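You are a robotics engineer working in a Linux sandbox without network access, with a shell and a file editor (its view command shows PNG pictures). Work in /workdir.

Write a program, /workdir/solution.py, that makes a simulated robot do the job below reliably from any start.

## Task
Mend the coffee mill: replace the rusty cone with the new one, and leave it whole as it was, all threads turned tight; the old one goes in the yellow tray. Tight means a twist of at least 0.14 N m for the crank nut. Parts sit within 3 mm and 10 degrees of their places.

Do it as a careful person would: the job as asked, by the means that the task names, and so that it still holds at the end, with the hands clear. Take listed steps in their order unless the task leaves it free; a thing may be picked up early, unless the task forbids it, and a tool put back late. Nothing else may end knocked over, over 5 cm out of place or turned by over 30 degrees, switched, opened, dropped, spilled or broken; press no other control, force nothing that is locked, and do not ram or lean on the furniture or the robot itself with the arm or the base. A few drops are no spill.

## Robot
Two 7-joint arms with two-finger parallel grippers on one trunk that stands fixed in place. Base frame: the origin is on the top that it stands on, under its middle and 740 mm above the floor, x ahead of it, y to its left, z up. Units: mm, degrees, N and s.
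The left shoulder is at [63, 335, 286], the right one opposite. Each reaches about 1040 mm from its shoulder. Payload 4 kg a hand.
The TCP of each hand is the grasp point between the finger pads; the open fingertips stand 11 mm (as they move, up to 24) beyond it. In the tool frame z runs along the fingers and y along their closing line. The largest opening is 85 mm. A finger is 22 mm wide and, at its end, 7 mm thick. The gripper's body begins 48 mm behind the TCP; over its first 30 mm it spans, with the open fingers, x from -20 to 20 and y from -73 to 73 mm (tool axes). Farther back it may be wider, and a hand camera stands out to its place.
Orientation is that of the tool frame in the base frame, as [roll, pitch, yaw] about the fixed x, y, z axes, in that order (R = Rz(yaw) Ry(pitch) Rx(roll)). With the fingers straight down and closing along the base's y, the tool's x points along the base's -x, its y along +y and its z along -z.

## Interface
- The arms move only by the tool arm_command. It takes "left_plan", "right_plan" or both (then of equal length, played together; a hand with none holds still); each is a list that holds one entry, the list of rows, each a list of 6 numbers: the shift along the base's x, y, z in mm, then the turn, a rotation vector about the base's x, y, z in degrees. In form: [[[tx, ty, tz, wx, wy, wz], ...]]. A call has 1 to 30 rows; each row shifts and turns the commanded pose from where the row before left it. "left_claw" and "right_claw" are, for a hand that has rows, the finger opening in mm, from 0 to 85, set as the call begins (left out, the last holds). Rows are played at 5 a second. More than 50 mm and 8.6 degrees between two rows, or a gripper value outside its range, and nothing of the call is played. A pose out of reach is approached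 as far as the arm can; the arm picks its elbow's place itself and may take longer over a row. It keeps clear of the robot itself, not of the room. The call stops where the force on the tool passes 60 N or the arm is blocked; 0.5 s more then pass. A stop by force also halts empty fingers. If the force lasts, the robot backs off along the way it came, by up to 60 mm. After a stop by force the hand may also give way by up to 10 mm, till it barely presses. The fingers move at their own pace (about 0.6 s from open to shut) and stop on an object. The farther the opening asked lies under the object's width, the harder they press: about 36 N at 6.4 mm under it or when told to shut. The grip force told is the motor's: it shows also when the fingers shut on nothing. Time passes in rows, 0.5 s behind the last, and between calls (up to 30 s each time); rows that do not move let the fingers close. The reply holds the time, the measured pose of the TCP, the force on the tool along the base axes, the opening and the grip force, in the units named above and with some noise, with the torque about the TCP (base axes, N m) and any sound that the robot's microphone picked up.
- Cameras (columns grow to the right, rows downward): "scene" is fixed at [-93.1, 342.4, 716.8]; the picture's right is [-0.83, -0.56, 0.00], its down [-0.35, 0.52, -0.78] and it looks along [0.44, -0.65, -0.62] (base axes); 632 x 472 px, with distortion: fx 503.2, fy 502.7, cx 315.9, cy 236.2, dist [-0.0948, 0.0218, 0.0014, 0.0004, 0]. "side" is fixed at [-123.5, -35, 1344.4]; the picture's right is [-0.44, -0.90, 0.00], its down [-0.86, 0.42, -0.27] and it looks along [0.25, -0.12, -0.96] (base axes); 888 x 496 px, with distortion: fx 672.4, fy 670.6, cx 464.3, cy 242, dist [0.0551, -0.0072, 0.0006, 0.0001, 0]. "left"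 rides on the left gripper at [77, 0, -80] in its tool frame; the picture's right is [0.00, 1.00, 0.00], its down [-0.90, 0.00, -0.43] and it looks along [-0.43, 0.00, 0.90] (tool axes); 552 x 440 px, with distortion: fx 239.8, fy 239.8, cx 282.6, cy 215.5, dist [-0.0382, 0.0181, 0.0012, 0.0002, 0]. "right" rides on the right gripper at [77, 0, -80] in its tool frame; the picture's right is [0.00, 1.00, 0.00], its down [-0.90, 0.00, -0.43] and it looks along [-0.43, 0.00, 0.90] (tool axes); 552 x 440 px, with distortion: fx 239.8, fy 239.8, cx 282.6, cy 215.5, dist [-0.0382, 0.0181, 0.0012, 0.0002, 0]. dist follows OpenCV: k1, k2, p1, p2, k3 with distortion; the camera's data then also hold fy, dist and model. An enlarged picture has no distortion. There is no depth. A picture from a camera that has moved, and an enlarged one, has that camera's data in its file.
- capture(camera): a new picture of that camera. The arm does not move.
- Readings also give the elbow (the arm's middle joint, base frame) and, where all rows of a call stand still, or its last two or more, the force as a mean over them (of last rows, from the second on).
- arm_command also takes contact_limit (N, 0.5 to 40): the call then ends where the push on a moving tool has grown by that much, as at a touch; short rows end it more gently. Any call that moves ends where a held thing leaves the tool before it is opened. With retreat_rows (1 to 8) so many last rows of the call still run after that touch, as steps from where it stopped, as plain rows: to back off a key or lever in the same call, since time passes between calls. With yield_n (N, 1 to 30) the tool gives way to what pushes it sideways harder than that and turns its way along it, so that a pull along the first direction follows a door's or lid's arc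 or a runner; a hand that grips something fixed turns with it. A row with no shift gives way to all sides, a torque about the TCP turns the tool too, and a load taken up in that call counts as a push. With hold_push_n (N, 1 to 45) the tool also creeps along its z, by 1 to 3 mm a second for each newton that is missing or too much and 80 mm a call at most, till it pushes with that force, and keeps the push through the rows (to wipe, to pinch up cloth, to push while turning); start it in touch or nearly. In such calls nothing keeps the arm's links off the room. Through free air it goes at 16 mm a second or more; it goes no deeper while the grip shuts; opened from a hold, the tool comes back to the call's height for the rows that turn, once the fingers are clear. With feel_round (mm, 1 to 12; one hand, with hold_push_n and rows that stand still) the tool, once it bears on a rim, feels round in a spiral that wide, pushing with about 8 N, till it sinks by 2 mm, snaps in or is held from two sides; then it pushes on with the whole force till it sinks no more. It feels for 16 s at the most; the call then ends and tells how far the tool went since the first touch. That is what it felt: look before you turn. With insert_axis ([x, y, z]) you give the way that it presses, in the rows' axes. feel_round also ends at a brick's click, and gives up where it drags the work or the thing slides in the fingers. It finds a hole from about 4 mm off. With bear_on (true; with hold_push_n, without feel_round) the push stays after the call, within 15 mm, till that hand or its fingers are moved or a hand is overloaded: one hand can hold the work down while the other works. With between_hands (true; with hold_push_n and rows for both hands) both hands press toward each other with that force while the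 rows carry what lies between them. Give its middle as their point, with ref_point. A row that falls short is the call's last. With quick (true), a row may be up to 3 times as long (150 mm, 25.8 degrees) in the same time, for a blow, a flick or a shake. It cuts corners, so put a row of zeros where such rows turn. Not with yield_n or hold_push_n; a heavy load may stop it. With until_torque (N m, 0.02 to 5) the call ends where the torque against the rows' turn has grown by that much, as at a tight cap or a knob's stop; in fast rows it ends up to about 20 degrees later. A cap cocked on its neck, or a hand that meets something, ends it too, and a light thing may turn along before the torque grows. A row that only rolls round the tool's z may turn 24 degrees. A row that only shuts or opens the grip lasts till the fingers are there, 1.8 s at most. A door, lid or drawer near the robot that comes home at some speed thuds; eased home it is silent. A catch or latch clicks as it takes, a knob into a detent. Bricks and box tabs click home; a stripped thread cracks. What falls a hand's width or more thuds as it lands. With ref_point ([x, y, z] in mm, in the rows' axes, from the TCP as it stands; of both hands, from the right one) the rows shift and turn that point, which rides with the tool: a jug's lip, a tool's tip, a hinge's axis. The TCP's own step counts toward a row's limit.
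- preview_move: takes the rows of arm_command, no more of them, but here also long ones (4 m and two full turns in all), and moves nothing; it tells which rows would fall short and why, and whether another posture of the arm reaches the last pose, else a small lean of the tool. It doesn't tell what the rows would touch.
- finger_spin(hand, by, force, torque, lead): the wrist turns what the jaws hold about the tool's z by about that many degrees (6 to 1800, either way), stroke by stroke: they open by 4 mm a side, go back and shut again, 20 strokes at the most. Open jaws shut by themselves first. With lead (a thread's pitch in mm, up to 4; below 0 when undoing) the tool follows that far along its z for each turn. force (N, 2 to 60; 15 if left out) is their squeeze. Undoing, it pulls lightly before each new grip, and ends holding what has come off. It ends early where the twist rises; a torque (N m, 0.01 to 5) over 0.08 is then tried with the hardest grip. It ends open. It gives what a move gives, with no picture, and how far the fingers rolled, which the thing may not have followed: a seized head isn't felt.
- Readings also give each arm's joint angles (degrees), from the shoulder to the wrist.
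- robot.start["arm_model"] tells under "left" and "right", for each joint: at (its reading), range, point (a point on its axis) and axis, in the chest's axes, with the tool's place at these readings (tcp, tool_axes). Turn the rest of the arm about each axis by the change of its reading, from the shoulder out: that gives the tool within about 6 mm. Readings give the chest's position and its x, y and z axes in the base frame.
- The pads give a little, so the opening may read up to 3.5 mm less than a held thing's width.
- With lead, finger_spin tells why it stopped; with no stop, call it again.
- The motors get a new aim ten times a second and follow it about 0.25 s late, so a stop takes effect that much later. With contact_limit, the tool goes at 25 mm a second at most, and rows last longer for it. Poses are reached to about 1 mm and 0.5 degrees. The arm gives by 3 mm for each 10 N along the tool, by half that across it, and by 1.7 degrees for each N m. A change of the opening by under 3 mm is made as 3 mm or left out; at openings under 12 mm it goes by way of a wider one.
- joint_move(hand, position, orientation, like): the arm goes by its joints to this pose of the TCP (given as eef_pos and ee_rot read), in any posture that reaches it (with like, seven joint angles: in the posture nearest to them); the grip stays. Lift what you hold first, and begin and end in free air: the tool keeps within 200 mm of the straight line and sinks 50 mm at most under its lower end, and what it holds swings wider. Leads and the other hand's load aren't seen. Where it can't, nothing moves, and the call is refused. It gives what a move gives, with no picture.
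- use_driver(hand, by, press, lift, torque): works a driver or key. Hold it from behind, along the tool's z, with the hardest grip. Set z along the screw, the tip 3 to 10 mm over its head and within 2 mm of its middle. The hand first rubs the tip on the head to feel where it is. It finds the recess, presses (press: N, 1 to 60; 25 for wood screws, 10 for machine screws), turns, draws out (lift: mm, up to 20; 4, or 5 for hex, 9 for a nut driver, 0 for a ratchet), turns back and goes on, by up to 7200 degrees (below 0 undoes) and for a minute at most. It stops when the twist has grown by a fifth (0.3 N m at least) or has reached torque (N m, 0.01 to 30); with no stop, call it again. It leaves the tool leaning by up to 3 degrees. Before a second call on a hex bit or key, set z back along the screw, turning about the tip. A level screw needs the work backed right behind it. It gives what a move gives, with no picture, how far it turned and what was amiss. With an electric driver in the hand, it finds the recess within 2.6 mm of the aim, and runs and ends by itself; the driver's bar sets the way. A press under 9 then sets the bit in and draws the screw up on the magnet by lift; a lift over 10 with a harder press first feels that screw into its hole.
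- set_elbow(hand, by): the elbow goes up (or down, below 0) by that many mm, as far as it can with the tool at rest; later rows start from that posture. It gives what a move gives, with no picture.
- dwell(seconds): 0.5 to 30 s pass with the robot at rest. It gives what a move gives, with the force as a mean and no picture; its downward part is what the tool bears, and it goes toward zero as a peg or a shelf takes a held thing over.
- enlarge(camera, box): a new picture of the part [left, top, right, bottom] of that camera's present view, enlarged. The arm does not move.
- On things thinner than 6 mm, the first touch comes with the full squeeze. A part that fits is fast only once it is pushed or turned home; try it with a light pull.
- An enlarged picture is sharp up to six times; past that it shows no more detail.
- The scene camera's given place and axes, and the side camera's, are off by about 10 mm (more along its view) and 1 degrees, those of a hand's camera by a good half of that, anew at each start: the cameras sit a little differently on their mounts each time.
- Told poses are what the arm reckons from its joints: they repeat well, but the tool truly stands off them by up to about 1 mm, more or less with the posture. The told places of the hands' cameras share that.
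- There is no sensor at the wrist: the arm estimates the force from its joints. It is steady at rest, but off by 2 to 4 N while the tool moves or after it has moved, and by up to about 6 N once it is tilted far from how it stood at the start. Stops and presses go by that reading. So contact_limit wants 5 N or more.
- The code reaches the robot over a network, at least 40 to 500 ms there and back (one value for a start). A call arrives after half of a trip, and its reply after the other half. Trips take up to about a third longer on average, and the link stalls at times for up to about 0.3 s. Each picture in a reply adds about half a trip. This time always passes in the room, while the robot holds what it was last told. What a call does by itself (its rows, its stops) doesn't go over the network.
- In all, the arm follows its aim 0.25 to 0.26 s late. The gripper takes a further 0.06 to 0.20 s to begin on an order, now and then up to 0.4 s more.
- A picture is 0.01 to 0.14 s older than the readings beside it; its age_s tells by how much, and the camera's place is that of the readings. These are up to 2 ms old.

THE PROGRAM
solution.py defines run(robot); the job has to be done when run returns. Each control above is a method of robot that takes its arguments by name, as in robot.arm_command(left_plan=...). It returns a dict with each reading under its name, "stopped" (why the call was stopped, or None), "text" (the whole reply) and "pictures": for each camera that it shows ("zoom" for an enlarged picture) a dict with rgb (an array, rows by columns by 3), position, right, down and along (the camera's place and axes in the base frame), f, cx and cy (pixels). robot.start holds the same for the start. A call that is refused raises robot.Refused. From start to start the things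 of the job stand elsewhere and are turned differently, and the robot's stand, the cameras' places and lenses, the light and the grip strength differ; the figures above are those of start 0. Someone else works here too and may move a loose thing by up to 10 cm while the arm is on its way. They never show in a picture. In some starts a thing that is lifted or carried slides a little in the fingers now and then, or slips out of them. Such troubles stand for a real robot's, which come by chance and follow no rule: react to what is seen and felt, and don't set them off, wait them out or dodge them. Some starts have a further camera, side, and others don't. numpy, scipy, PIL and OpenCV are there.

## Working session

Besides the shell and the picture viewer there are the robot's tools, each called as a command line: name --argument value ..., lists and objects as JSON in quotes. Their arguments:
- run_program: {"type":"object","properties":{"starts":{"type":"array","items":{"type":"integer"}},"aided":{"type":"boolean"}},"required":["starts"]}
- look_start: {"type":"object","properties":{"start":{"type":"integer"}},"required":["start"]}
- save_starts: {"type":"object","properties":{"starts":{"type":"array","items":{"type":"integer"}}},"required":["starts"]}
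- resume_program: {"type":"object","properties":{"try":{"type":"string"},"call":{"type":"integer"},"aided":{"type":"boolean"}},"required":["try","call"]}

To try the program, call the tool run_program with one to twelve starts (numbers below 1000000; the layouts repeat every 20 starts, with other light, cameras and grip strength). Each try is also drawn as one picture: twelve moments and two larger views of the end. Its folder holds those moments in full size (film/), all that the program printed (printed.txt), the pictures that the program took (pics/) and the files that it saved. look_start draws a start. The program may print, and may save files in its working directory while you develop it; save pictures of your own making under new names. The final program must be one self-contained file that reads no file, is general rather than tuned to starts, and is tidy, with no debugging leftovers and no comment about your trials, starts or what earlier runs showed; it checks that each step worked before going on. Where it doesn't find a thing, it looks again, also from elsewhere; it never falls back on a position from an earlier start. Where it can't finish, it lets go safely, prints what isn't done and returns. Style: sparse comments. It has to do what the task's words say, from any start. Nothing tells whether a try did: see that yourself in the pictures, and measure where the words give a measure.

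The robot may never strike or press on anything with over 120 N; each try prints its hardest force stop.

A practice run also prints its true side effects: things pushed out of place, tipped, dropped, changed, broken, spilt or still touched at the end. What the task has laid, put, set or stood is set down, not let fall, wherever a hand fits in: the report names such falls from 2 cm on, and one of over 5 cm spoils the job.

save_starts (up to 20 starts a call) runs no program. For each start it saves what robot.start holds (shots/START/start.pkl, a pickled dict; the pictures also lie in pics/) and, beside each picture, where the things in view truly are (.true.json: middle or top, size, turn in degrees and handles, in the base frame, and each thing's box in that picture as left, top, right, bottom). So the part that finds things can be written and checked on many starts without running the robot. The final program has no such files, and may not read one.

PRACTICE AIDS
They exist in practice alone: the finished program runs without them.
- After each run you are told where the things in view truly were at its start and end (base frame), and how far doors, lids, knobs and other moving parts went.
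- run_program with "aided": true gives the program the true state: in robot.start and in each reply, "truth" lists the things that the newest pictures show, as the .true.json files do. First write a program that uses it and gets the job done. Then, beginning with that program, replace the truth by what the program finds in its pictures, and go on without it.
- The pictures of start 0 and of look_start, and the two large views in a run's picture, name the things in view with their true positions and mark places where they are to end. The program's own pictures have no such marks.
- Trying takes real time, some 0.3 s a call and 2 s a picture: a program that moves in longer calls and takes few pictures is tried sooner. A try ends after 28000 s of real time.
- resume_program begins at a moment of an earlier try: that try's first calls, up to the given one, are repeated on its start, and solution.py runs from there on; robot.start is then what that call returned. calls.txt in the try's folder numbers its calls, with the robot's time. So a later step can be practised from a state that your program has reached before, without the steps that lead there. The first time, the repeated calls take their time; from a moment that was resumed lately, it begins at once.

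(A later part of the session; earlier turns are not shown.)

```bash
cd /workdir; cat src/e_arm.py
```

```text
# ---------------------------------------------------------------- the arms

WRIST, UPPER_ARM, FOREARM = 309.5, 420.8, 314.4


class Hindered(Exception):
    """A step did not go as planned, and may be tried again."""


class Dropped(Hindered):
    """The part has left the fingers."""


class Unfinished(Exception):
    """The job cannot go on."""


def tool(position, yaw, tilt=0.0):
    """Fingers down, the camera towards `yaw`; a positive tilt points the fingers to the camera's side."""
    return frame(position, turn(Z * yaw) @ np.diag([1.0, -1.0, -1.0]) @ turn(Y * tilt))


def backed(T, by):
    return T @ frame((0, 0, -by))


def rows_of(poses):
    return np.array([np.r_[B[:3, 3] - A[:3, 3], rotvec(B @ inverse(A))] for A, B in zip(poses, poses[1:])])


def paced(poses, pace=45.0):
    """One pose for each row along these poses, at most `pace` mm apart, with a gentle start and end."""
    rows = rows_of(poses)
    effort = np.max([np.linalg.norm(rows[:, :3], axis=1) / pace, np.linalg.norm(rows[:, 3:], axis=1) / 8.4], 0)
    marks = np.r_[0, np.cumsum(effort + 1e-6)]
    n = int(1.58 * marks[-1]) + 1
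    at = np.interp(marks[-1] * (1 - np.cos(np.arange(1, n) * np.pi / n)) / 2, marks, np.arange(len(marks)))
    steps = [(poses[int(i)], rows[int(i)] * (i % 1)) for i in at]
    return [frame(T[:3, 3] + step[:3], turn(step[3:]) @ T[:3, :3]) for T, step in steps] + [poses[-1]]


class Arm:
    def __init__(self, robot, readings, name):
        self.robot, self.readings, self.name = robot, readings, name
        joints = robot.start["arm_model"][name]["point"]
        self.shoulder = np.add(readings["chest position"], (*joints[0][:2], joints[1][2]))
        self.side = np.sign(self.shoulder[1])
        self.lens = robot.start["pictures"][name]
        self.mount, self.white, self.pad_sights = CAMERA, 0.0, []
        self.aim = self.pose
        self.part = self.held = None

    def read(self, what):
        return np.array(self.readings[f"{self.name}_{what}"], float)

    @property
    def pose(self):
        return frame(self.read("eef_pos"), Rotation.from_euler("xyz", self.read("ee_rot"), degrees=True).as_matrix())

    @property
    def opening(self):
        return float(self.read("grip_width"))

    def call(self, control, **arguments):
        reply = getattr(self.robot, control)(**arguments)
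        self.readings.update({key: value for key, value in reply.items() if key != "pictures"})
        if "hand" in arguments:
            self.aim = self.pose
        return reply

    # moving

    def play(self, poses, claw=None, **options):
        """Follow the poses, one to a row. Tells why the arm stopped short, if it did."""
        if claw is not None:
            options[f"{self.name}_claw"] = float(claw)
        for i in range(0, len(poses), 30):
            chunk = poses[i:i + 30]
            reply = self.call("arm_command", **{f"{self.name}_plan": [rows_of([self.aim, *chunk]).tolist()]}, **options)
            stop = reply["stopped"] or ("out of reach" if "out of reach" in reply["text"] else None)
            self.aim = self.pose if stop or "hold_push_n" in options else chunk[-1]
            if self.part and (self.opening < self.part.width - 6 or "left the tool" in (stop or "")):
                self.part.pose = self.pose @ self.held
                name, self.part = self.part.name, None
                raise Dropped(f"the {name} slipped out of the fingers")
            if stop:
                return stop
        return None

    def follow(self, poses, claw=None, **options):
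        stop = self.play(poses, claw, **options)
        if stop:
            raise Hindered(f"the {self.name} arm stopped: {stop}")

    def line(self, goal, pace=45.0, claw=None):
        self.follow(paced([self.aim, goal], pace), claw)

    def settle(self, goal):
        """Go to the goal as exactly as the arm's steps of a millimetre allow."""
        self.line(goal)
        for _ in range(2):
            error = (goal - self.pose)[:3, 3]
            if np.abs(error).max() > 0.7:
                self.aim = shifted(goal, -error.round())
                self.follow([goal])

    def feel(self, goal, limit, **options):
        """Go slowly towards the goal. Tells whether something was in the way."""
        n = int(apart(self.aim, goal) / 4) + 1
        step = (goal[:3, 3] - self.aim[:3, 3]) / n
        poses = [frame(self.aim[:3, 3] + i * step, goal[:3, :3]) for i in range(1, n + 1)]
        return self.play(poses, contact_limit=limit, **options) is not None

    def grip(self, opening):
        self.play([self.aim], opening)

    def release(self, opening):
        self.part = None
        self.grip(opening)

    def polar(self, T):
        """A pose as the wrist's distance and bearing, the TCP's height, and the tool's lean and roll."""
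        wrist = apply(T, (0, 0, -WRIST)) - self.shoulder
        R = turn(-Z * bearing(wrist)) @ T[:3, :3]
        tip = between(-Z, R[:, 2])
        return np.array([np.hypot(*wrist[:2]), bearing(wrist), T[2, 3], *tip[:2], bearing((turn(-tip) @ R)[:, 0])])

    def from_polar(self, out, azimuth, z, tip_x, tip_y, roll):
        R = turn(Z * azimuth) @ turn((tip_x, tip_y, 0)) @ tool((0, 0, 0), roll)[:3, :3]
        return frame((*(self.shoulder + out * heading(azimuth) + WRIST * R[:, 2])[:2], z), R)

    def swing(self, A, B, bulge=0.0):
        """A way round the arm's own base, on which the wrist keeps clear of the end of its roll."""
        a, b = self.polar(A), self.polar(B)
        if abs(a[5]) > 130 and a[5] * self.read("joint angles")[6] * self.side > 0:
            a[5] -= 360 * np.sign(a[5])
        n = int((apart(A, B) + 2 * abs(bulge) + 2 * np.abs(b - a)[[1, 3, 4, 5]].sum()) / 12) + 2
        return np.array([self.from_polar(*(a + t * (b - a) + np.eye(6)[0] * bulge * np.sin(np.pi * t)))
                         for t in np.linspace(0, 1, n)])

    def reaches(self, poses):
        marks = [self.aim, *poses[::-1][::len(poses) // 25 + 1][::-1]]
        return "every row is in reach" in self.robot.preview_move(**{f"{self.name}_plan": [rows_of(marks).tolist()]})["text"]

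    def raise_elbow(self):
        wrist, elbow = apply(self.pose, (0, 0, -WRIST)) - self.shoulder, self.read("elbow") - self.shoulder
        if abs(elbow @ heading(bearing(wrist) + 90)) > 120:
            self.call("set_elbow", hand=self.name, by=200)

    def strain(self, poses):
        """How hard each pose is for the arm: 0 in the middle of its range, 1 at its ends."""
        def angle(a, b):
            return np.degrees(np.arccos(np.clip((unit(a) * unit(b)).sum(-1), -1, 1)))

        along = poses[:, :3, 2]
        wrist = poses[:, :3, 3] - WRIST * along - self.shoulder
        out, far = np.linalg.norm(wrist[:, :2], axis=1), np.linalg.norm(wrist, axis=1)
        pitch = np.arctan2(wrist[:, 2], out) - np.arccos(np.clip(
            (far ** 2 + FOREARM ** 2 - UPPER_ARM ** 2) / (2 * far * FOREARM), -1, 1))
        outward = unit(wrist * [1, 1, 0])
        forearm = outward * np.cos(pitch)[:, None] + Z * np.sin(pitch)[:, None]
        hinge, bend = np.cross(forearm, along), angle(forearm, along)
        return np.max([(far - 480) / 235, (440 - far) / 175, (340 - out) / 130, (bend - 70) / 42, (60 - bend) / 45,
                       angle(hinge, np.cross(Z, outward)) / 70, angle(hinge, -poses[:, :3, 1]) / 122], 0)

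    def links(self):
        joints = [self.shoulder * [1, 1, 0], self.shoulder, self.read("elbow"), apply(self.pose, (0, 0, -WRIST)),
                  apply(self.pose, (0, 0, -60))]
        ball = lathe([(38, -45), (60, 0), (38, 45)], n=8)
        return [np.vstack([ball + a, ball + b]) for a, b in zip(joints, joints[1:])]

    # looking

    def enlarge(self, box):
        return self.robot.enlarge(camera=self.name, box=[int(round(b)) for b in box])["pictures"]["zoom"]

    def closeup(self, points, margin):
        """An enlarged picture of these points of the tool's frame, with a margin in mm."""
        local = apply(inverse(self.mount), points)
        depth = np.maximum(local[:, 2:], 20)
        pixels = local[:, :2] / depth * self.lens["f"] + [self.lens["cx"], self.lens["cy"]]
        size = np.array(self.lens["rgb"].shape[1::-1])
        low, high = pixels.min(0).clip(0, size), pixels.max(0).clip(0, size)
        half = np.clip((((high - low) / 2 + margin * self.lens["f"] / depth.mean()) / size).max(), 1 / 11, 0.5) * size
        middle = ((low + high) / 2).clip(half, size - half)
        return self.enlarge([*(middle - half), *(middle + half)])

    def view(self, picture):
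        return View(picture, self.pose @ self.mount, [(gripper(round(self.opening)), self.pose)], self.white)

    def see(self, points, margin=8.0):
        return self.view(self.closeup(apply(inverse(self.pose), points), margin))

    def see_all(self, sharp=False):
        height, width = self.lens["rgb"].shape[:2]
        picture = self.enlarge([0, 0, width, height])
        if sharp:
            corners = grid([0, width / 2], [0, 0.4 * height])
            picture = stitch([self.enlarge([u, v, u + width / 2, v + height / 2]) for u, v in corners], picture)
        return self.view(picture)

    def calibrate(self):
        """Find the camera's place on the hand from the look of the finger pads."""
        self.grip(85)
        shape = pads(self.opening)
        self.mount = CAMERA
        view = View(self.closeup(np.vstack(shape.pieces[0]), 14), CAMERA)
        shifts = grid(span(13, 1.5), span(13, 1.5), span(24, 3))
        self.mount = CAMERA @ frame(shifts[scan(view, shape, np.eye(4), -shifts @ CAMERA[:3, :3].T, 1.2).argmax()])
        sights = [(View(self.closeup(plate, 7), self.mount), shape, (), np.eye(4)) for plate in shape.pieces[0]]
        self.grip(30)
        shape = pads(self.opening)
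        sights.append((View(self.closeup(np.vstack(shape.pieces[0]), 7), self.mount), shape, (), np.eye(4)))
        self.grip(85)
        self.mount = self.mount @ adjust(sights, np.eye(4), (0,) * 6, 2.5, mount_spread=(3, 3, 5, 0.5, 0.5, 0.5))[1]
        self.pad_sights = sights
        return np.mean([agreement([view], shape, np.eye(4))[0] for view, shape, _, _ in sights]) > 0.42
```

```bash
cd /workdir; sed -n 1,330p src/f_job.py
```

```text
# ---------------------------------------------------------------- the job

CARRY, HOVER, SWEEP, TIGHT = 195.0, 70.0, 190.0, 0.14
TILTS = (0, 10, -10, 20, -20, 30, -30, 45, -45)
AREA = ((450, 0), (250, 330), (250, -330), (60, 170), (60, -170), (450, 300), (450, -300))
LIKELY, SURE, INFEASIBLE = 0.34, 0.5, 100.0


def grasp(part, yaw, tilt=0):
    """The tool's pose in the part's frame; the pads' corners stay above the part's foot."""
    corner = 4.2 + 3 * np.cos(np.radians(tilt)) + 6.9 * abs(np.sin(np.radians(tilt)))
    return backed(tool((0, 0, max(part.grip, corner + 1.4)), yaw, tilt), 16)


def raised(T, z):
    return shifted(T, Z * max(z - T[2, 3], 0))


class Job:
    def __init__(self, robot):
        readings = dict(robot.start)
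        self.robot = robot
        self.arms = [Arm(robot, readings, name) for name in ("left", "right")]
        self.room = Room([arm.shoulder for arm in self.arms])
        self.arm, self.barred = None, []
        lit = (-2.5, 1.0)
        self.mill = Thing("mill", joined((MILL, standing()), (SHAFT, standing())), 180,
                          np.vstack([square(47, 47, 50.5), square(35, 35, RIM)]), [lit, (0.3, 1.4), (-0.15, 0.3)])
        self.tray = Thing("tray", TRAY, 180, square(30, 24, TRAY_FLOOR), [lit, (0.04, 0.35), (0.2, 1.1)], TRAY_WALLS)
        skirt = np.vstack([ring(12.3, 8, n=6), ring(6.7, 33, n=4)])
        self.rusty = Part("rusty cone", CONE, 40, skirt, [(-3, 0.2), (0.1, 0.6), (0.0, 0.28)], standing(z=50), 27, 17.5)
        self.new = Part("new cone", CONE, 40, skirt, [lit, (-0.09, 0.09), (-0.09, 0.09)], standing(z=50), 27, 17.5)
        self.bar = Part("bridge bar", BAR, 180, grid((-42, -30, -18, 18, 30, 42), [0], [9]),
                        [(-3, -0.2), (-0.06, 0.14), (-0.08, 0.1)], standing(z=RIM), 8.6, 18)
        self.crank = Part("crank", CRANK, 360, ring(5, 33, KNOB_X, n=6), [lit, (0.08, 0.35), (0.08, 0.36)],
                          standing(z=102, yaw=-90), 9, 18)
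        self.nut = Part("crank nut", NUT, 0, ring(9, 13, n=8), [lit, (0.06, 0.42), (0.2, 0.9)],
                        standing(z=NUT_TIGHT), 10.5, 26.5)
        self.things = [self.mill, self.tray, self.rusty, self.new, self.bar, self.crank, self.nut]
        self.mounted = [self.rusty, self.bar, self.nut]

    # what stands where

    def around(self, *without):
        held = [arm.part for arm in self.arms]
        return [(thing.body, thing.pose) for thing in self.things
                if thing.pose is not None and thing not in without and thing not in held]

    def screens(self, thing, T):
        """What may hide the thing if it stands at T."""
        held = [(arm.part.body, arm.pose @ arm.held) for arm in self.arms if arm.part not in (None, thing)]
        if thing is self.mill:
            return held + [(part.body, T @ part.seat) for part in self.mounted]
        return held + self.around(thing)

    def note(self, thing, T):
        if thing.period == 180 and thing.pose is not None and T[:3, 0] @ thing.pose[:3, 0] < 0:
            T = T @ standing(yaw=180)
        thing.pose = T
        if thing is self.mill:
            for part in self.mounted:
                part.pose = T @ part.seat

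    def hidden(self, arm, view):
        """The pixels that the robot itself and its load take up."""
        load = pieces(arm.part.shape, arm.pose @ arm.held) if arm.part else []
        links = [link for other in self.arms for link in other.links()[:2 if other is arm else 4]]
        links = [link for link in links if apply(inverse(view.pose), link)[:, 2].min() > 30]
        return view.stencil(pieces(*view.screens[0]) + load + links, grow=round(view.f / 80))

    def map_room(self, arm, view):
        hidden = self.hidden(arm, view)
        known = view.stencil([p for item in self.around() for p in pieces(*item)], grow=round(view.f / 35))
        self.room.carve(view, (bare_table(view, hidden) | known) & ~hidden)
        self.room.block(np.zeros(2), 58, 700)
        for other in self.arms:
            self.room.block(other.shoulder, 52, 700)

    # finding things

    def examine(self, arm, thing, T, reach):
        """Fit a thing that rests near T to a close-up. Gives how well it fits, and its pose."""
        view = arm.see(apply(T, thing.shape.bulk), reach + 4)
        screens = self.screens(thing, T)
        blur = max(0.7, thing.shape.radius / 60)
        shifts = grid(span(reach, blur), span(reach, blur), [0])
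        spins = [T @ standing(yaw=a) for a in yaws(thing, 5)] if thing.round else [
            frame(T[:3, 3], turn(Z * a) @ T[:3, :3]) for a in span(reach, 2)]
        scores = np.array([scan(view, thing.shape, S, shifts, blur, screens) for S in spins])
        i, j = np.unravel_index(scores.argmax(), scores.shape)
        T = fit([view], thing.shape, shifted(spins[i], shifts[j]), (2, 2, 0.3, 0, 0, 3), 2, screens)
        return self.quality(view, thing, T), T

    def quality(self, view, thing, T):
        screens = self.screens(thing, T)
        share, length = agreement([view], thing.shape, T, screens)
        return share * min(1.0, length / (2.5 * thing.shape.radius), 0.3 + 2 * colour_share(view, thing, T, screens))

    def pick_out(self, arm, view, thing, centre, reach):
        """Look for the thing in a wide view. Gives how well the best find fits, and its pose."""
        blur = 1.6 if thing.shape.radius < 40 else 3.0
        cells = grid(span(reach, 1.2 * blur), span(reach, 1.2 * blur), [0]) + (*centre[:2], 0)
        cells = cells[view.covers(view.project(cells), -20)]
        rests = [standing(yaw=a) for a in yaws(thing, 20 if thing.round else 5)]
        best = 0.0, None
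        for T in spot(view, thing, cells, rests, blur, bare_table(view, self.hidden(arm, view)), count=5):
            best = max(best, self.examine(arm, thing, T, 4), key=lambda found: found[0])
            if best[0] > SURE:
                break
        return best

    def search(self, thing):
        """Look for a thing from one side after another, first round the place where it was last."""
        print(f"Looking for the {thing.name}.")
        last = [] if thing.pose is None else [thing.pose[:2, 3]] * 3
        before, thing.pose, eyes = thing.pose, None, []
        for place in [*last, *AREA]:
            try:
                arm = self.go_and_see(np.array([*place, 0.0]), 380, eyes)
            except Dropped:
                thing.pose = before
                raise
            except Hindered:
                continue
            view = arm.see_all(sharp=True)
            eyes.append(view.eye)
            quality, T = self.pick_out(arm, view, thing, place, 200)
            if quality > LIKELY + 0.05:
                thing.pose = before
                self.note(thing, T)
                self.map_room(arm, view)
                return
        raise Unfinished(f"the {thing.name} is not to be seen")

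    def look_again(self, arm, thing):
        """Check where a thing stands before it is touched, and find it anew if it has been moved."""
        quality, T = self.examine(arm, thing, thing.pose, 6)
        if quality < LIKELY:
            self.search(thing)
            raise Hindered(f"the {thing.name} was not where it had been")
        self.note(thing, T)

    def check_hold(self, arm):
        """Measure how the part lies in the fingers."""
        part, T = arm.part, arm.pose @ arm.held
        view = arm.see(apply(T, part.shape.bulk), 9)
        pivot = (0, 0, part.grip)
        about = frame(apply(T, pivot), arm.pose[:3, :3])
        shifts = grid(span(8, 0.7), [0], span(8, 0.7))
        starts = [T]
        for pitch in span(24, 6):
            S = nudge(T, np.array([0, 0, 0, 0, pitch, 0]), about)
            moves = shifts @ about[:3, :3].T
            starts.append(shifted(S, moves[scan(view, part.shape, S, moves, 0.7).argmax()]))
        starts = [T] + sorted(starts[1:], key=lambda S: -agreement([view], part.shape, S, slack=0.7)[0])[:3]
        spread = (1.0, 0.3, 0.7, 0.4, 1.5, 0.6)
        fits = [fit([view], part.shape, S, spread, 1.5, axes=about, pivot=pivot) for S in starts]
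        shares = [agreement([view], part.shape, S)[0] for S in fits]
        best = int(np.argmax(np.add(shares, [0.04, 0, 0, 0])))
        arm.held = inverse(arm.pose) @ fits[best]
        return shares[best]

    # moving about

    def cost(self, arm, poses, opening, known, backs=(0, 30, HOVER)):
        """What speaks against each tool pose and the straight way to it."""
        total = np.max([arm.strain(backed(poses, by)) for by in backs], 0)
        total = np.where(total < 1, 10 * total.clip(0) ** 3, INFEASIBLE)
        fine = np.flatnonzero(total < INFEASIBLE)
        for by in backs if len(fine) else ():
            touch, near = self.room.crowding(backed(poses[fine], by), hand_points(opening), known)
            total[fine] += 10 * (touch > 0) + 4 * touch + 0.7 * np.sqrt(near)
            total[fine] += self.room.trespass(backed(poses[fine], by), hand_points(opening))
        for T in self.barred:
            total += 20 * (np.linalg.norm((poses - T)[:, :3] * [200, 200, 200, 1], axis=(1, 2)) < 110)
        return total + (0 if self.arm in (None, arm) else 8)

    def park(self, arm):
        goal = arm.from_polar(HOME, 80 * arm.side, 450, 0, 0, 0)
        if apart(arm.pose, goal) > 40:
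            self.route(arm, goal)

    def route(self, arm, goal, claw=None):
        """Up, across and down, by the lowest way that clears everything."""
        arm.aim = start = arm.pose
        points = hand_points(max(round(arm.opening), claw or 0))
        if arm.part:
            points = np.vstack([points, apply(arm.held, arm.part.points)])
        ways = []
        for bulge, margin in grid((0, -40, 50, -80, 100, -130), (22, 11)):
            across = self.room.arch(arm.swing(start, goal, bulge), points, self.around(), margin)
            risk = 20 * self.room.trespass(across, points).max() - 7 * margin
            ways.append((across[:, 2, 3].max() + abs(bulge) + risk, [start, *across, goal]))
        for _, way in sorted(ways, key=lambda item: item[0]):
            path = paced(way, 32 if arm.part else 45)
            if arm.reaches(path):
                arm.follow(path, claw)
                arm.raise_elbow()
                return
        self.barred.append(goal)
        raise Hindered(f"the {arm.name} arm has no clear way")

    def travel(self, arm, goal, claw=None):
        for other in self.arms:
            if other is not arm:
                self.park(other)
        self.route(arm, goal, claw)

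    def go_and_see(self, point, distance, eyes):
        """Aim a hand's camera at the point, from a side that differs from the earlier `eyes`."""
        options = []
        for arm in [arm for arm in self.arms if arm.part] or self.arms:
            poses = np.array([tool((0, 0, 0), yaw, tilt) for yaw in range(0, 360, 15) for tilt in (0, 15, 30, 45)])
            poses[:, :3, 3] = point - poses[:, :3, :3] @ apply(CAMERA, Z * distance)
            cost = self.cost(arm, poses, 85, self.around(), backs=(0,))
            for eye in eyes:
                cost += 12 * np.exp(-(np.linalg.norm((poses @ CAMERA)[:, :3, 3] - eye, axis=1) / 130) ** 2)
            options.append((cost.min(), arm, poses[cost.argmin()]))
        cost, arm, pose = min(options, key=lambda option: option[0])
        if cost >= INFEASIBLE:
            raise Hindered("that place is out of sight")
        self.travel(arm, pose, None if arm.part else 85)
        return arm

    # choosing a grasp and a place

    def free_spots(self, part):
        """Upright poses on bare table near the mill, within easy reach of the working arm, and their costs."""
        gaps = self.room.gaps(self.around(part) + [(CRANK, self.mill.pose @ self.crank.seat)])
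        places = grid(span(420, 20), span(420, 20), [0]) + self.mill.pose[:3, 3] * [1, 1, 0]
        away = np.linalg.norm(places - self.mill.pose[:3, 3], axis=1)
        reach = np.linalg.norm((places - self.arm.shoulder)[:, :2], axis=1)
        keep = (away > 140) & (reach > 290) & (reach < 610) & (gaps[self.room.index(places)] > 30)
        spins = np.array([standing(yaw=a) for a in range(0, 360, 20 if not part.round else 40)])
        poses = np.repeat(spins[None], keep.sum(), 0)
        poses[..., :3, 3] = places[keep, None]
        poses = poses.reshape(-1, 4, 4)
        gap = gaps[self.room.index(swept(poses, part.points[::3]))].min(1)
        cost = away / 40 + ((reach - 450) / 110) ** 2 + (130 - places[:, 0]).clip(0) / 10
        cost = np.repeat(cost[keep], len(spins)) + ((62 - gap).clip(0) / 10) ** 2
        order = np.argsort(cost)[:160]
        order = order[gap[order] > 15]
        return poses[order], cost[order]

    def places(self, part, where):
        """The poses in which the part may come to rest there, and their costs."""
        if where == "aside":
            return self.free_spots(part)
        if where == "tray":
            poses = [self.tray.pose @ standing(z=TRAY_FLOOR, yaw=a) for a in range(0, 360, 15)]
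            return np.array(poses), np.zeros(len(poses))
        spins = np.arange(0, 360, part.period or 15)
        poses = np.array([self.mill.pose @ part.seat @ standing(yaw=a) for a in spins])
        return poses, (spins > 0) * (0.0 if part.round else 30.0)

    def grasps(self, part):
        """For each arm and tilt, the best ways to take the part where it lies: (cost, arm, grasp)."""
        holder = next((arm for arm in self.arms if arm.part is part), None)
        if holder:
            return [(0.0, holder, inverse(holder.held))]
        options, known = [], self.around()
        on_mill = part in self.mounted
        for arm in [self.arm] if on_mill else self.arms:
            for tilt in TILTS[:1 if on_mill else None if part.round else 7]:
                ways = np.array([grasp(part, yaw, tilt) for yaw in range(0, 360, 15 if part.round else 180)])
                poses = part.pose @ ways
                cost = self.cost(arm, poses, part.opening, known) + abs(tilt) / 6
                if apart(arm.pose, part.pose) < 130:
                    cost += [min(np.linalg.norm(rotvec(T @ inverse(arm.pose))) / 10, 4) for T in poses]
                options += [(cost[i], arm, ways[i]) for i in np.argsort(cost)[:1 if part.round else 2]]
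        return sorted(options, key=lambda option: option[0])

    def plan(self, part, where):
        """Who takes the part how, and where it is put; by way of the table if no one grasp serves both ends."""
        options, known, best = self.grasps(part), self.around(part), (INFEASIBLE,)
        for target in dict.fromkeys((where, "aside")):
            poses, costs = self.places(part, target)
            extra = 0 if target == where else 25
            for first, arm, way in options:
                if first + extra >= best[0] or not len(poses):
                    break
                if target == "mill" and (arm is not self.arm or way[2, 2] > -np.cos(np.radians(8 if arm.part else 1))):
                    continue
                cost = first + extra + costs + self.cost(arm, poses @ way, part.opening, known * (target != "mill"))
                if cost.min() < best[0]:
                    best = cost.min(), arm, way, target, poses[cost.argmin()]
        if len(best) == 1:
            raise Unfinished(f"no hand can get at the {part.name}")
        return best[1:]

    # taking and putting

    def take(self, part, where):
        arm, way, _, _ = self.plan(part, where)
        self.travel(arm, backed(part.pose @ way, HOVER), part.opening)
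        self.look_again(arm, self.mill if part in self.mounted else part)
        taker, way, _, _ = self.plan(part, where)
        goal = part.pose @ way
        if taker is not arm or np.linalg.norm(rotvec(goal @ inverse(arm.pose))) > 25:
            return
        arm.line(backed(goal, HOVER))
        arm.settle(backed(goal, 28))
        self.look_again(arm, self.mill if part in self.mounted else part)
        goal = frame(apply(part.pose, way[:3, 3]), (goal if part.round else part.pose @ way)[:3, :3])
        arm.line(backed(goal, 28))
        if arm.feel(goal, 10) and apart(arm.pose, goal) > 3:
            arm.line(backed(goal, HOVER))
            raise Hindered(f"the fingers met something on the way to the {part.name}")
        arm.settle(goal)
        arm.grip(0)
        if not -4 < arm.opening - part.width < 2.5:
            arm.release(part.opening + 6)
            arm.line(backed(goal, HOVER))
            raise Hindered(f"the fingers did not close on the {part.name}")
        self.lift(arm, part)

    def lift(self, arm, part):
        held = inverse(arm.pose) @ part.pose
        arm.part, arm.held = part, shifted(held, -Y * apply(held, (0, 0, part.grip))[1])
        if part in self.mounted:
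            start = arm.aim
            self.mounted.remove(part)
            if arm.feel(shifted(start, Z * (SHAFT_TOP + 8 - part.pose[2, 3])), 12):
                arm.feel(start, 7)
                arm.release(part.opening)
                self.mounted.append(part)
                arm.line(backed(start, HOVER))
                raise Hindered(f"the {part.name} sticks on the shaft")
```

```bash
cd /workdir; sed -n 331,640p src/f_job.py; cat hook.py; cat rv.py; cat ed.py; cat dev.py
```

```text
    def spot_is_free(self, arm, T):
        view = arm.see_all()
        hidden = self.hidden(arm, view)
        points = (apply(T, arm.part.points)[::2, None] + ring(14, 0, n=6)).reshape(-1, 3) * [1, 1, 0]
        points = points[view.pick(~ndimage.binary_dilation(hidden, iterations=8), points)]
        taken = points[~view.pick(bare_table(view, hidden), points)]
        if len(taken) <= 0.1 * len(points) + 2:
            return True
        self.room.block(taken.mean(0), 30, 50)
        return False

    def set_down(self, arm, T, target):
        part = arm.part
        self.travel(arm, shifted(T @ inverse(arm.held), Z * HOVER))
        if target == "tray":
            self.look_again(arm, self.tray)
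            T = frame(apply(self.tray.pose, Z * TRAY_FLOOR), T[:3, :3])
        elif not self.spot_is_free(arm, T):
            raise Hindered("the spot is taken")
        arm.line(shifted(T @ inverse(arm.held), Z * 35))
        self.check_hold(arm)
        goal = T @ inverse(arm.held)
        arm.line(shifted(goal, Z * 30))
        arm.feel(shifted(goal, -Z * 4), 6)
        if arm.pose[2, 3] > goal[2, 3] + 4:
            arm.line(shifted(goal, Z * HOVER))
            if target == "aside":
                self.room.block(T[:3, 3], 35, 30)
            raise Hindered(f"something lay under the {part.name}")
        arm.release(part.opening)
        part.pose = T
        arm.line(backed(arm.aim, HOVER))
        self.look_again(arm, part)

    def set_on_mill(self, arm, T, attempt):
        part = arm.part
        seat = inverse(self.mill.pose) @ T
        self.travel(arm, raised(T @ inverse(arm.held), CARRY))
        self.look_again(arm, self.mill)
        T = self.mill.pose @ seat
        above = shifted(T, Z * (SHAFT_TOP + 5 - T[2, 3]) + heading(137 * attempt) * min(0.4 * attempt, 1.2))
        arm.line(shifted(above @ inverse(arm.held), Z * 7))
        self.check_hold(arm)
        arm.settle(above @ inverse(arm.held))
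        goal = shifted(arm.aim, Z * (T[2, 3] - above[2, 3] - 3))
        for limit in (7, 11):
            arm.feel(goal, limit)
            short = (arm.pose @ arm.held)[2, 3] - T[2, 3]
            if short < 1.8:
                break
        else:
            arm.feel(shifted(arm.aim, Z * (above[2, 3] - T[2, 3] - short + 5)), 15)
            raise Hindered(f"the {part.name} stopped {short:.0f} mm short of its seat")
        arm.release(part.opening)
        part.pose = T
        self.mounted.append(part)
        arm.line(backed(arm.aim, HOVER))

    def bring(self, part, where):
        """Get the part onto the mill, into the tray or aside, whatever happens to it on the way."""
        misses = 0
        for _ in range(24):
            try:
                if part.pose is None:
                    self.search(part)
                if not any(arm.part for arm in self.arms):
                    self.take(part, where)
                    continue
                arm, _, target, T = self.plan(part, where)
                if target == "mill":
                    misses += 1
                    self.set_on_mill(arm, T, misses - 1)
                else:
                    self.set_down(arm, T, target)
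                if target == where:
                    return
            except Dropped as trouble:
                print(f"Trouble: {trouble}.")
                self.search(part)
            except Hindered as trouble:
                print(f"Trouble: {trouble}.")
        raise Unfinished(f"the {part.name} could not be put in its place")

    # the nut

    def on_nut(self, roll):
        yaw = bearing(self.mill.pose[:3, 3] - self.arm.shoulder) + roll
        return standing(*self.nut.pose[:3, 3]) @ grasp(self.nut, yaw)

    def set_nut(self, height):
        self.nut.seat = standing(z=height)
        self.nut.pose = self.mill.pose @ self.nut.seat

    def reach_for_nut(self):
        """Check the mill's place, put the open fingers round the nut, and measure how high it stands."""
        arm, nut = self.arm, self.nut
        self.travel(arm, backed(self.on_nut(0), 50), nut.opening)
        self.look_again(arm, self.mill)
        arm.settle(backed(self.on_nut(0), 22))
        view = arm.see(apply(nut.pose, NUT.bulk), 10)
        rises = span(7, 0.3)[:, None] * Z
        T = shifted(nut.pose, rises[scan(view, NUT, nut.pose, rises, 0.5).argmax()])
        T = fit([view], NUT, T, (0.05, 0.3, 2, 0, 0, 0), 1.5, axes=arm.pose)
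        if agreement([view], NUT, T)[0] < 0.25:
            raise Hindered("the nut is not on the shaft")
        self.set_nut(T[2, 3] - self.mill.pose[2, 3])
        if arm.feel(self.on_nut(0), 10):
            raise Hindered("the fingers met something on the way to the nut")
        return nut.seat[2, 3]

    def roll_to(self, roll, rise=0.0, step=23.0, **options):
        arm = self.arm
        angle = roll - arm.polar(arm.aim)[5]
        n = int(abs(angle) / step) + 1
        poses = [frame(arm.aim[:3, 3] + Z * rise * t, turn(Z * angle * t) @ arm.aim[:3, :3]) for t in np.arange(1, n + 1) / n]
        return arm.play(poses, **options)

    def stroke(self, way):
        """Turn the nut by one sweep of the wrist, up (+1) or down (-1), and keep hold of it."""
        arm, rise = self.arm, way * PITCH * SWEEP / 360
        arm.grip(self.nut.opening - 4)
        self.roll_to(-way * SWEEP / 2)
        arm.settle(shifted(self.on_nut(-way * SWEEP / 2), Z * 0.4 * min(way, 0)))
        arm.grip(0)
        if not -4 < arm.opening - self.nut.width < 2.5:
            arm.grip(self.nut.opening)
            raise Hindered("the fingers did not close on the nut")
        stop = self.roll_to(way * SWEEP / 2, rise, 20, **({} if way > 0 else {"until_torque": 0.3}))
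        self.set_nut(min(self.nut.seat[2, 3] + rise, NUT_LOOSE))
        return stop is None

    def run_nut(self, height, way):
        """Run the nut along its thread to just short of that height, watching that it follows."""
        for _ in range(7):
            strokes = int((height - self.reach_for_nut()) * way / PITCH * 360 / SWEEP - 0.8)
            if strokes < 1:
                return
            free = all(self.stroke(way) for _ in range(min(strokes, 6)))
            self.arm.grip(self.nut.opening)
            self.roll_to(0)
            if not free and way < 0:
                self.reach_for_nut()
                return
        raise Unfinished("the nut does not follow its thread")

    def undo_nut(self):
        arm = self.arm
        self.run_nut(NUT_LOOSE - 0.5, 1)
        for _ in range(9):
            self.stroke(1)
            aim, before = arm.aim, arm.pose
            arm.play([shifted(aim, Z * rise) for rise in (1, 2, 3, 4, 4)])
            if arm.pose[2, 3] > before[2, 3] + 2.5:
                self.set_nut(NUT_LOOSE)
                self.nut.pose = shifted(self.nut.pose, (arm.pose - before)[:3, 3])
                self.lift(arm, self.nut)
                return
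            arm.line(aim)
        arm.grip(self.nut.opening)
        raise Unfinished("the nut does not come off")

    def twist(self):
        """Turn the nut on in small steps until the wrist feels a firm twist, and give that twist."""
        arm = self.arm
        arm.line(self.on_nut(30))
        arm.grip(0)
        arm.play([arm.aim] * 3)
        felt = 0.0
        idle = arm.read("moment")[2]
        for _ in range(24):
            arm.play([frame(arm.aim[:3, 3], turn(-Z) @ arm.aim[:3, :3])] * 4)
            felt = arm.read("moment")[2] - idle
            if felt > 2 * TIGHT:
                break
        arm.grip(self.nut.opening)
        return felt

    def tighten_nut(self):
        arm = self.arm
        self.run_nut(NUT_TIGHT + 0.3, -1)
        for _ in range(4):
            arm.call("finger_spin", hand=arm.name, by=720, lead=PITCH, force=30, torque=TIGHT + 0.06)
            arm.grip(self.nut.opening)
            height = self.reach_for_nut()
            twist = self.twist()
            print(f"The nut stands at {height:.1f} mm and bears {twist:.2f} N m.")
            if twist > TIGHT + 0.05 and height < NUT_TIGHT + 1.5:
                return
        raise Unfinished("the nut does not go tight")

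    def persist(self, step):
        for _ in range(5):
            try:
                return step()
            except Dropped as trouble:
                print(f"Trouble: {trouble}.")
                return self.search(self.nut)
            except Hindered as trouble:
                print(f"Trouble: {trouble}.")
        raise Unfinished("too much went wrong")

    # the whole

    def survey(self):
        for arm in sorted(self.arms, key=lambda arm: -arm.pose[2, 3]):
            out, azimuth, _, *attitude = arm.polar(arm.aim)
            arm.follow(paced(arm.swing(arm.aim, arm.from_polar(HOME, azimuth, 450, *attitude))))
        for arm in self.arms:
            arm.follow(paced(arm.swing(arm.aim, tool((330, 170 * arm.side, 450), 0, 8))))
            arm.raise_elbow()
        views = {}
        for arm in self.arms:
            if not (arm.calibrate() or arm.calibrate()):
                raise Unfinished(f"the {arm.name} camera does not show the fingers as it should")
            arm.white = table_colour(arm.see_all())
            views[arm] = arm.see_all(sharp=True)
        for thing in (self.mill, self.tray, self.new):
            best = 0.0, None
            for arm, view in views.items():
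                if best[0] < SURE:
                    best = max(best, self.pick_out(arm, view, thing, (300, 0), 560), key=lambda found: found[0])
            if best[0] > LIKELY:
                self.note(thing, best[1])
        if self.mill.pose is not None:
            self.find_crank(views.values())
        for arm, view in views.items():
            self.map_room(arm, view)
        for thing in (self.mill, self.tray, self.new):
            if thing.pose is None:
                self.search(thing)
        self.arm = min(self.arms, key=lambda arm: abs(np.linalg.norm((self.mill.pose[:3, 3] - arm.shoulder)[:2]) - 470))

    def find_crank(self, views):
        """See how the bar and the crank point. The mill's x is along the bar, its -y on the crank's side."""
        def best(part, angles):
            poses = [self.mill.pose @ standing(z=part.seat[2, 3], yaw=a) for a in angles]
            return max(poses, key=lambda T: sum(scan(view, part.shape, T, np.zeros((1, 3)), 1.5, screens)[0]
                                                + 0.2 * colour_share(view, part, T) for view in views))

        screens = [(NUT, self.nut.pose)]
        crank = fit(views, CRANK, best(self.crank, range(0, 360, 3)), (0, 0, 0, 0, 0, 3), 3, screens)
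        screens.append((CRANK, crank))
        T = best(self.bar, (0, 90)) @ inverse(self.bar.seat)
        self.mill.pose = T @ standing(yaw=180 * (crank[:3, 0] @ T[:3, 1] > 0))
        self.crank.seat = inverse(self.mill.pose) @ crank
        self.mounted = [self.rusty, self.bar, self.crank, self.nut]
        self.note(self.mill, self.mill.pose)

    def study_mill(self):
        """Look at the whole mill from three sides, which also tells the camera's place more exactly."""
        arm, views = self.arm, []
        for roll in (-70, 70, 0):
            self.travel(arm, backed(self.on_nut(roll), 95), 85)
            self.look_again(arm, self.mill)
            if views and apart(first, self.mill.pose) > 5:
                raise Hindered("the mill has been moved")
            first = self.mill.pose
            views.append(arm.see(apply(self.mill.pose, ring(92, 60)), 5))
        self.find_crank(views)
        whole = joined((self.mill.shape, standing()), *[(part.shape, part.seat) for part in self.mounted[1:]])
        T, change = adjust([(view, whole, (), None) for view in views] + arm.pad_sights, self.mill.pose,
                           (2, 2, 0.5, 0, 0, 2), 2, mount_spread=(1, 1, 1, 0.3, 0.3, 0.3))
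        arm.mount = arm.mount @ change
        self.note(self.mill, T)
        self.find_crank(views)

    def steps(self):
        return [("look over the table", self.survey),
                ("study the mill", lambda: self.persist(self.study_mill)),
                ("undo the nut", lambda: self.persist(self.undo_nut)),
                ("lay the nut aside", lambda: self.bring(self.nut, "aside")),
                ("take off the crank", lambda: self.bring(self.crank, "aside")),
                ("take off the bridge bar", lambda: self.bring(self.bar, "aside")),
                ("put the rusty cone in the tray", lambda: self.bring(self.rusty, "tray")),
                ("fit the new cone", lambda: self.bring(self.new, "mill")),
                ("fit the bridge bar", lambda: self.bring(self.bar, "mill")),
                ("fit the crank", lambda: self.bring(self.crank, "mill")),
                ("put the nut on", lambda: self.bring(self.nut, "mill")),
                ("tighten the nut", lambda: self.persist(self.tighten_nut))]

    def withdraw(self):
        for arm in self.arms:
            if not arm.part:
                arm.play(paced([arm.aim, raised(arm.aim, 240)]))


def run(robot):
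    job = Job(robot)
    steps = job.steps()
    try:
        while steps:
            steps[0][1]()
            print(f"Done: {steps.pop(0)[0]}.")
    except (Unfinished, Hindered, robot.Refused) as trouble:
        print(f"Stopping, as {trouble}. Not done: {', '.join(name for name, _ in steps)}.")
    job.withdraw()


# ---- dev hooks
import pickle as _pk, time as _tm, traceback as _tb
_REC=[]; _TR={}; _J=[None]; _LOG=open('trace.txt','w'); _N=[0]; _print=print
_NAMES={'mill':'coffee mill','tray':'scrap','crank':'mill crank'}
def _t(): return _J[0].arms[0].readings['time'] if _J[0] else 0
def _log(*a): _print(f'#{_N[0]} t={_t():.0f}',*a,file=_LOG,flush=True)
def print(*a): _print(f'#{_N[0]} t={_t():.0f}',*a); _log('>>',*a)
def _ps(T): return 'None' if T is None else f"({T[0,3]:.1f},{T[1,3]:.1f},{T[2,3]:.1f} y{bearing(T[:,0]):.1f} l{lean(T):.1f})"
def _tru(th):
    t=_TR.get(_NAMES.get(th.name,th.name)); return '' if not t else f"TRUE {t.get('centre',t.get('top'))} y{t['yaw']} t{t.get('tilt')}"
class _R:
    def __init__(s,r): s.r=r; s.start=r.start; s.Refused=r.Refused
    def __getattr__(s,n):
        def f(**k):
            r=getattr(s.r,n)(**k); _N[0]+=1
            for t in r.get('truth') or []: _TR[t['name']]=t
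            ex=[l for l in r['text'].split('\n') if not l.startswith(('left_','right_','time','chest','right joints','left joints'))]
            if n=='preview_move':
                if 'every row is in reach' not in r['text']: _log('  preview',r['text'][:300])
            elif n!='enlarge':
                h=k.get('hand') or ('left' if 'left_plan' in k else 'right')
                _log('  ',n,h,{a:(len(b[0]) if 'plan' in a else b) for a,b in k.items() if a!='hand'},r[h+'_eef_pos'],r[h+'_ee_rot'],'F',r[h+'_wrist_force'],'M',r[h+'_moment'][2],'w',r[h+'_grip_width'],'el',r[h+'_elbow'],'q7',r[h+'_joint angles'][6],r['stopped'] or '',[l[:200] for l in ex if 'heard' in l or 'reach' in l or n=='finger_spin'])
            return r
        return f
def _keep(tag,view,items):
    _REC.append(dict(tag=f'{_N[0]} {tag}',jpg=cv2.imencode('.png',view.rgb)[1],f=view.f,cx=view.centre[0],cy=view.centre[1],pose=view.pose,white=view.white,tool=view.screens[0][1] if view.screens else None,w=_W[0],items=items,
        world={t.name:t.pose for t in _J[0].things},truth=dict(_TR),mounted=[p.name for p in _J[0].mounted]))
_V=[None]; _W=[0]
def _wrap(cls,name,after):
    old=getattr(cls,name)
    def f(self,*a,**k):
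        pre=a[0].held if name=='check_hold' else None
        r=old(self,*a,**k); after(self,r,pre,*a,**k); return r
    setattr(cls,name,f)
def _view(s,r,_,p): _V[0]=r; _W[0]=s.opening
_wrap(Arm,'view',_view)
_wrap(Arm,'see_all',lambda s,r,_,**k:_keep('all',r,[]))
def _ex(s,r,_,arm,th,T,*a,**k):
    _log('examine',th.name,f'q={r[0]:.2f}',f'col={colour_share(_V[0],th,r[1],s.screens(th,r[1])):.2f}',_ps(r[1]),'from',_ps(T),_tru(th)); _keep(f'{th.name} {r[0]:.2f}',_V[0],[(th.name,r[1])])
_wrap(Job,'examine',_ex)
def _ch(s,r,pre,arm):
    d=arm.held@inverse(pre); g=(0,0,arm.part.grip)
    _log('hold',arm.part.name,f'q={r:.2f} shift',(apply(arm.held,g)-apply(pre,g)).round(2),'turn',rotvec(d).round(1),_ps(arm.pose@arm.held),_tru(arm.part)); _keep(f'hold {r:.2f}',_V[0],[(arm.part.name,arm.pose@arm.held)])
_wrap(Job,'check_hold',_ch)
_wrap(Job,'plan',lambda s,r,_,p,w:_log('plan',p.name,w,r[0].name,'tilt',round(180-lean(r[1])),r[2],_ps(r[3])))
def _nut(s,r,_): _log('nut',round(r,2),_tru(s.nut)); _keep(f'nut {r:.2f}',_V[0],[('crank nut',s.nut.pose)])
_wrap(Job,'reach_for_nut',_nut)
def _cal(s,r,_): D=inverse(CAMERA)@s.mount; _log('cal',s.name,r,D[:3,3].round(2),rotvec(D).round(2),[round(agreement([v],sh,np.eye(4))[0],2) for v,sh,_,_ in s.pad_sights])
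_wrap(Arm,'calibrate',_cal)
_wrap(Job,'study_mill',lambda s,r,_:(_cal(s.arm,0,0),_log('mill',_ps(s.mill.pose),'crank',_ps(s.crank.seat))))
_wrap(Job,'__init__',lambda s,r,_,robot:_J.__setitem__(0,s))
_run=run
def run(robot):
    t0=_tm.time(); c0=_tm.process_time()
    try: _run(_R(robot))
    except Exception: _print(_tb.format_exc()[-1500:])
    finally:
        _pk.dump(dict(rec=_REC,height=_J[0].room.height),open('rec.pkl','wb')); _print('real',round(_tm.time()-t0),'cpu',round(_tm.process_time()-c0))
"""rv.py RUN [cols scale idx...]: list or draw the recorded views"""
import sys
from dev import *
SH={'mill':joined((MILL,standing()),(SHAFT,standing())),'tray':TRAY,'rusty cone':CONE,'new cone':CONE,'bridge bar':BAR,'crank':CRANK,'crank nut':NUT}
def recs(r): return pickle.load(open(glob.glob(f'/workdir/runs/{r}/rec.pkl')[0],'rb'))['rec']
def mkview(e):
    return View(dict(rgb=cv2.imdecode(e['jpg'],1),f=e['f'],cx=e['cx'],cy=e['cy']),e['pose'],[(gripper(round(e['w'])),e['tool'])] if e['tool'] is not None else [],e['white'])
if __name__=='__main__':
    R=recs(sys.argv[1])
    if len(sys.argv)==2: print(' | '.join(f"{i}:{e['tag']}" for i,e in enumerate(R)))
    else:
        ims=[]
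        for i in sys.argv[4:]:
            e=R[int(i.rstrip('p'))]; v=mkview(e)
            im=v.rgb if i.endswith('p') else draw(v,[(SH[n],T) for n,T in e['items']])
            ims.append(lab(cv2.resize(im,(552,440),interpolation=cv2.INTER_AREA),f"{i} {e['tag']}"))
        sheet(ims,'view/a.png',int(sys.argv[2]),float(sys.argv[3]))
def sub(f,a,b):
    f='/workdir/src/'+f; s=open(f).read(); assert s.count(a)==1,(f,a,s.count(a)); open(f,'w').write(s.replace(a,b))
def cut(f,a,b,new):
    f='/workdir/src/'+f; s=open(f).read(); assert s.count(a)==1,(a,s.count(a)); i=s.index(a); j=s.index(b,i+1) if b else len(s); open(f,'w').write(s[:i]+new+s[j:])
import pickle, numpy as np, cv2, json, glob, sys, time, os
for f in sorted(glob.glob('/workdir/src/*.py')): exec(compile(open(f).read(),f,'exec'))
from pk import sheet, lab
def toolpose(p):
    s=p['state'];h=p['hand']; return frame(s[h+'_eef_pos'],Rotation.from_euler('xyz',s[h+'_ee_rot'],degrees=True).as_matrix())
def told(p):
    U,_,V=np.linalg.svd(np.c_[p['right'],p['down'],p['along']]); return frame(p['position'],U@V)
def load(r): return pickle.load(open(glob.glob(f'/workdir/runs/{r}*/pics.pkl')[0],'rb'))
def draw(view,items,up=1,screens=()):
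    im=cv2.resize(view.rgb,None,fx=up,fy=up,interpolation=cv2.INTER_CUBIC) if up!=1 else view.rgb.copy()
    for k,(shape,T) in enumerate(items):
        _,px,_=view.edges(shape,T,[i for j,i in enumerate(items) if j!=k]+list(screens),spacing=4/up)
        for u in px: im[int(round((u[1]+.5)*up-.5)),int(round((u[0]+.5)*up-.5))]=[(0,255,0),(0,255,255),(255,0,255),(255,255,0),(80,80,255)][k%5]
    return im
```

```bash
cd /workdir; ls runs | tr '\n' ' '; echo; for f in runs/01[0-5]*/trace.txt; do if grep -q "slipped" $f; then echo "== $f"; grep -B3 -m2 "slipped" $f | cut -c1-260; fi; done
```

```text
002_start0 003_start5 004_start5 005_start5 006_start5 007_start5 008_start5 009_start5 010_start5 011_start5 012_start20 012_start22 012_start24 012_start27 012_start29 012_start34 013_start0 013_start5 013_start7 014_start7 015_start0 015_start1 015_start10 015_start11 015_start12 015_start2 015_start3 015_start4 015_start5 015_start6 015_start8 015_start9 016_start11 016_start13 016_start14 017_start15 017_start16 017_start17 017_start18 017_start19 017_start2 017_start23 017_start26 017_start28 017_start30 017_start32 017_start33 
== runs/015_start0/trace.txt
#265 t=397    arm_command left {'left_plan': 2} [334.1, 51.8, 67.0] [-179.8, 20.1, -94.4] F [-0.2, -0.6, -1.8] M -0.15 w 18.2 el [239.1, 121.0, 603.8] q7 23.4  []
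#265 t=399 plan rusty cone tray left tilt 20 tray (246.7,-406.6,3.9 y102.9 l0.0)
#267 t=399    arm_command left {'left_plan': 30} [333.8, 52.2, 221.9] [-179.7, 19.9, -94.4] F [0.0, -1.6, -0.7] M -0.15 w 0.0 el [191.2, 191.0, 660.9] q7 30.5 stopped in row 6 (left hand): the held thing left the tool; the commanded pose is now the measured on
#267 t=401 >> Trouble: the rusty cone slipped out of the fingers.
== runs/015_start5/trace.txt
#229 t=316    arm_command left {'left_plan': 1, 'left_claw': 0.0} [181.3, -24.3, 92.6] [179.7, -0.2, -71.7] F [-0.5, 0.3, -0.1] M 0.18 w 16.6 el [108.0, 142.1, 659.0] q7 8.5  []
#230 t=317    arm_command left {'left_plan': 21, 'contact_limit': 12} [181.2, -24.0, 176.7] [179.7, -0.2, -71.7] F [0.5, 0.6, -1.8] M -0.21 w 16.6 el [92.0, 202.9, 686.0] q7 5.3  []
#231 t=322    arm_command left {'left_plan': 2} [181.3, -24.1, 201.7] [179.7, -0.1, -71.7] F [-0.5, -0.3, 0.0] M -0.2 w 0.0 el [89.1, 218.0, 689.9] q7 4.6 stopped in row 2 (left hand): the held thing left the tool; the commanded pose is now the measured one []
#231 t=323 >> Trouble: the rusty cone slipped out of the fingers.
== runs/015_start8/trace.txt
#147 t=239    arm_command left {'left_plan': 5} [157.9, -54.9, 150.5] [-179.8, 0.1, 19.5] F [-0.1, 1.5, -1.9] M -0.19 w 25.0 el [-18.9, 125.8, 646.0] q7 -63.9  []
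#148 t=241    arm_command left {'left_plan': 3, 'contact_limit': 12} [157.9, -54.7, 159.1] [-179.9, 0.1, 19.5] F [-0.1, 1.4, -2.1] M -0.07 w 25.0 el [-18.3, 131.9, 649.0] q7 -64.9  []
#149 t=242    arm_command left {'left_plan': 2} [158.5, -54.3, 184.0] [-179.9, 0.1, 19.5] F [0.3, 2.3, 0.6] M -0.1 w 0.0 el [-17.1, 148.1, 657.0] q7 -67.3 stopped in row 2 (left hand): the held thing left the tool; the commanded pose is now the measured one []
#149 t=243 >> Trouble: the crank nut slipped out of the fingers.
== runs/015_start9/trace.txt
#229 t=294    arm_command left {'left_plan': 1} [169.1, -51.0, 92.2] [-179.8, 0.1, -97.8] F [-3.2, -1.0, 1.5] M -0.04 w 32.9 el [82.0, 121.2, 650.0] q7 36.3  []
#230 t=295    arm_command left {'left_plan': 1, 'left_claw': 0.0} [169.1, -51.0, 92.2] [-179.8, 0.0, -97.8] F [-2.8, -1.1, 1.3] M -0.05 w 17.1 el [82.0, 121.2, 650.0] q7 36.3  []
#231 t=296    arm_command left {'left_plan': 21, 'contact_limit': 12} [169.0, -50.8, 132.6] [-179.8, 0.0, -98.0] F [-2.4, -0.2, -2.1] M -0.22 w 7.1 el [76.9, 150.0, 666.0] q7 34.0 stopped in row 13 (left hand): the force on the tool changed by as much as was a
#231 t=299 >> Trouble: the rusty cone slipped out of the fingers.
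```

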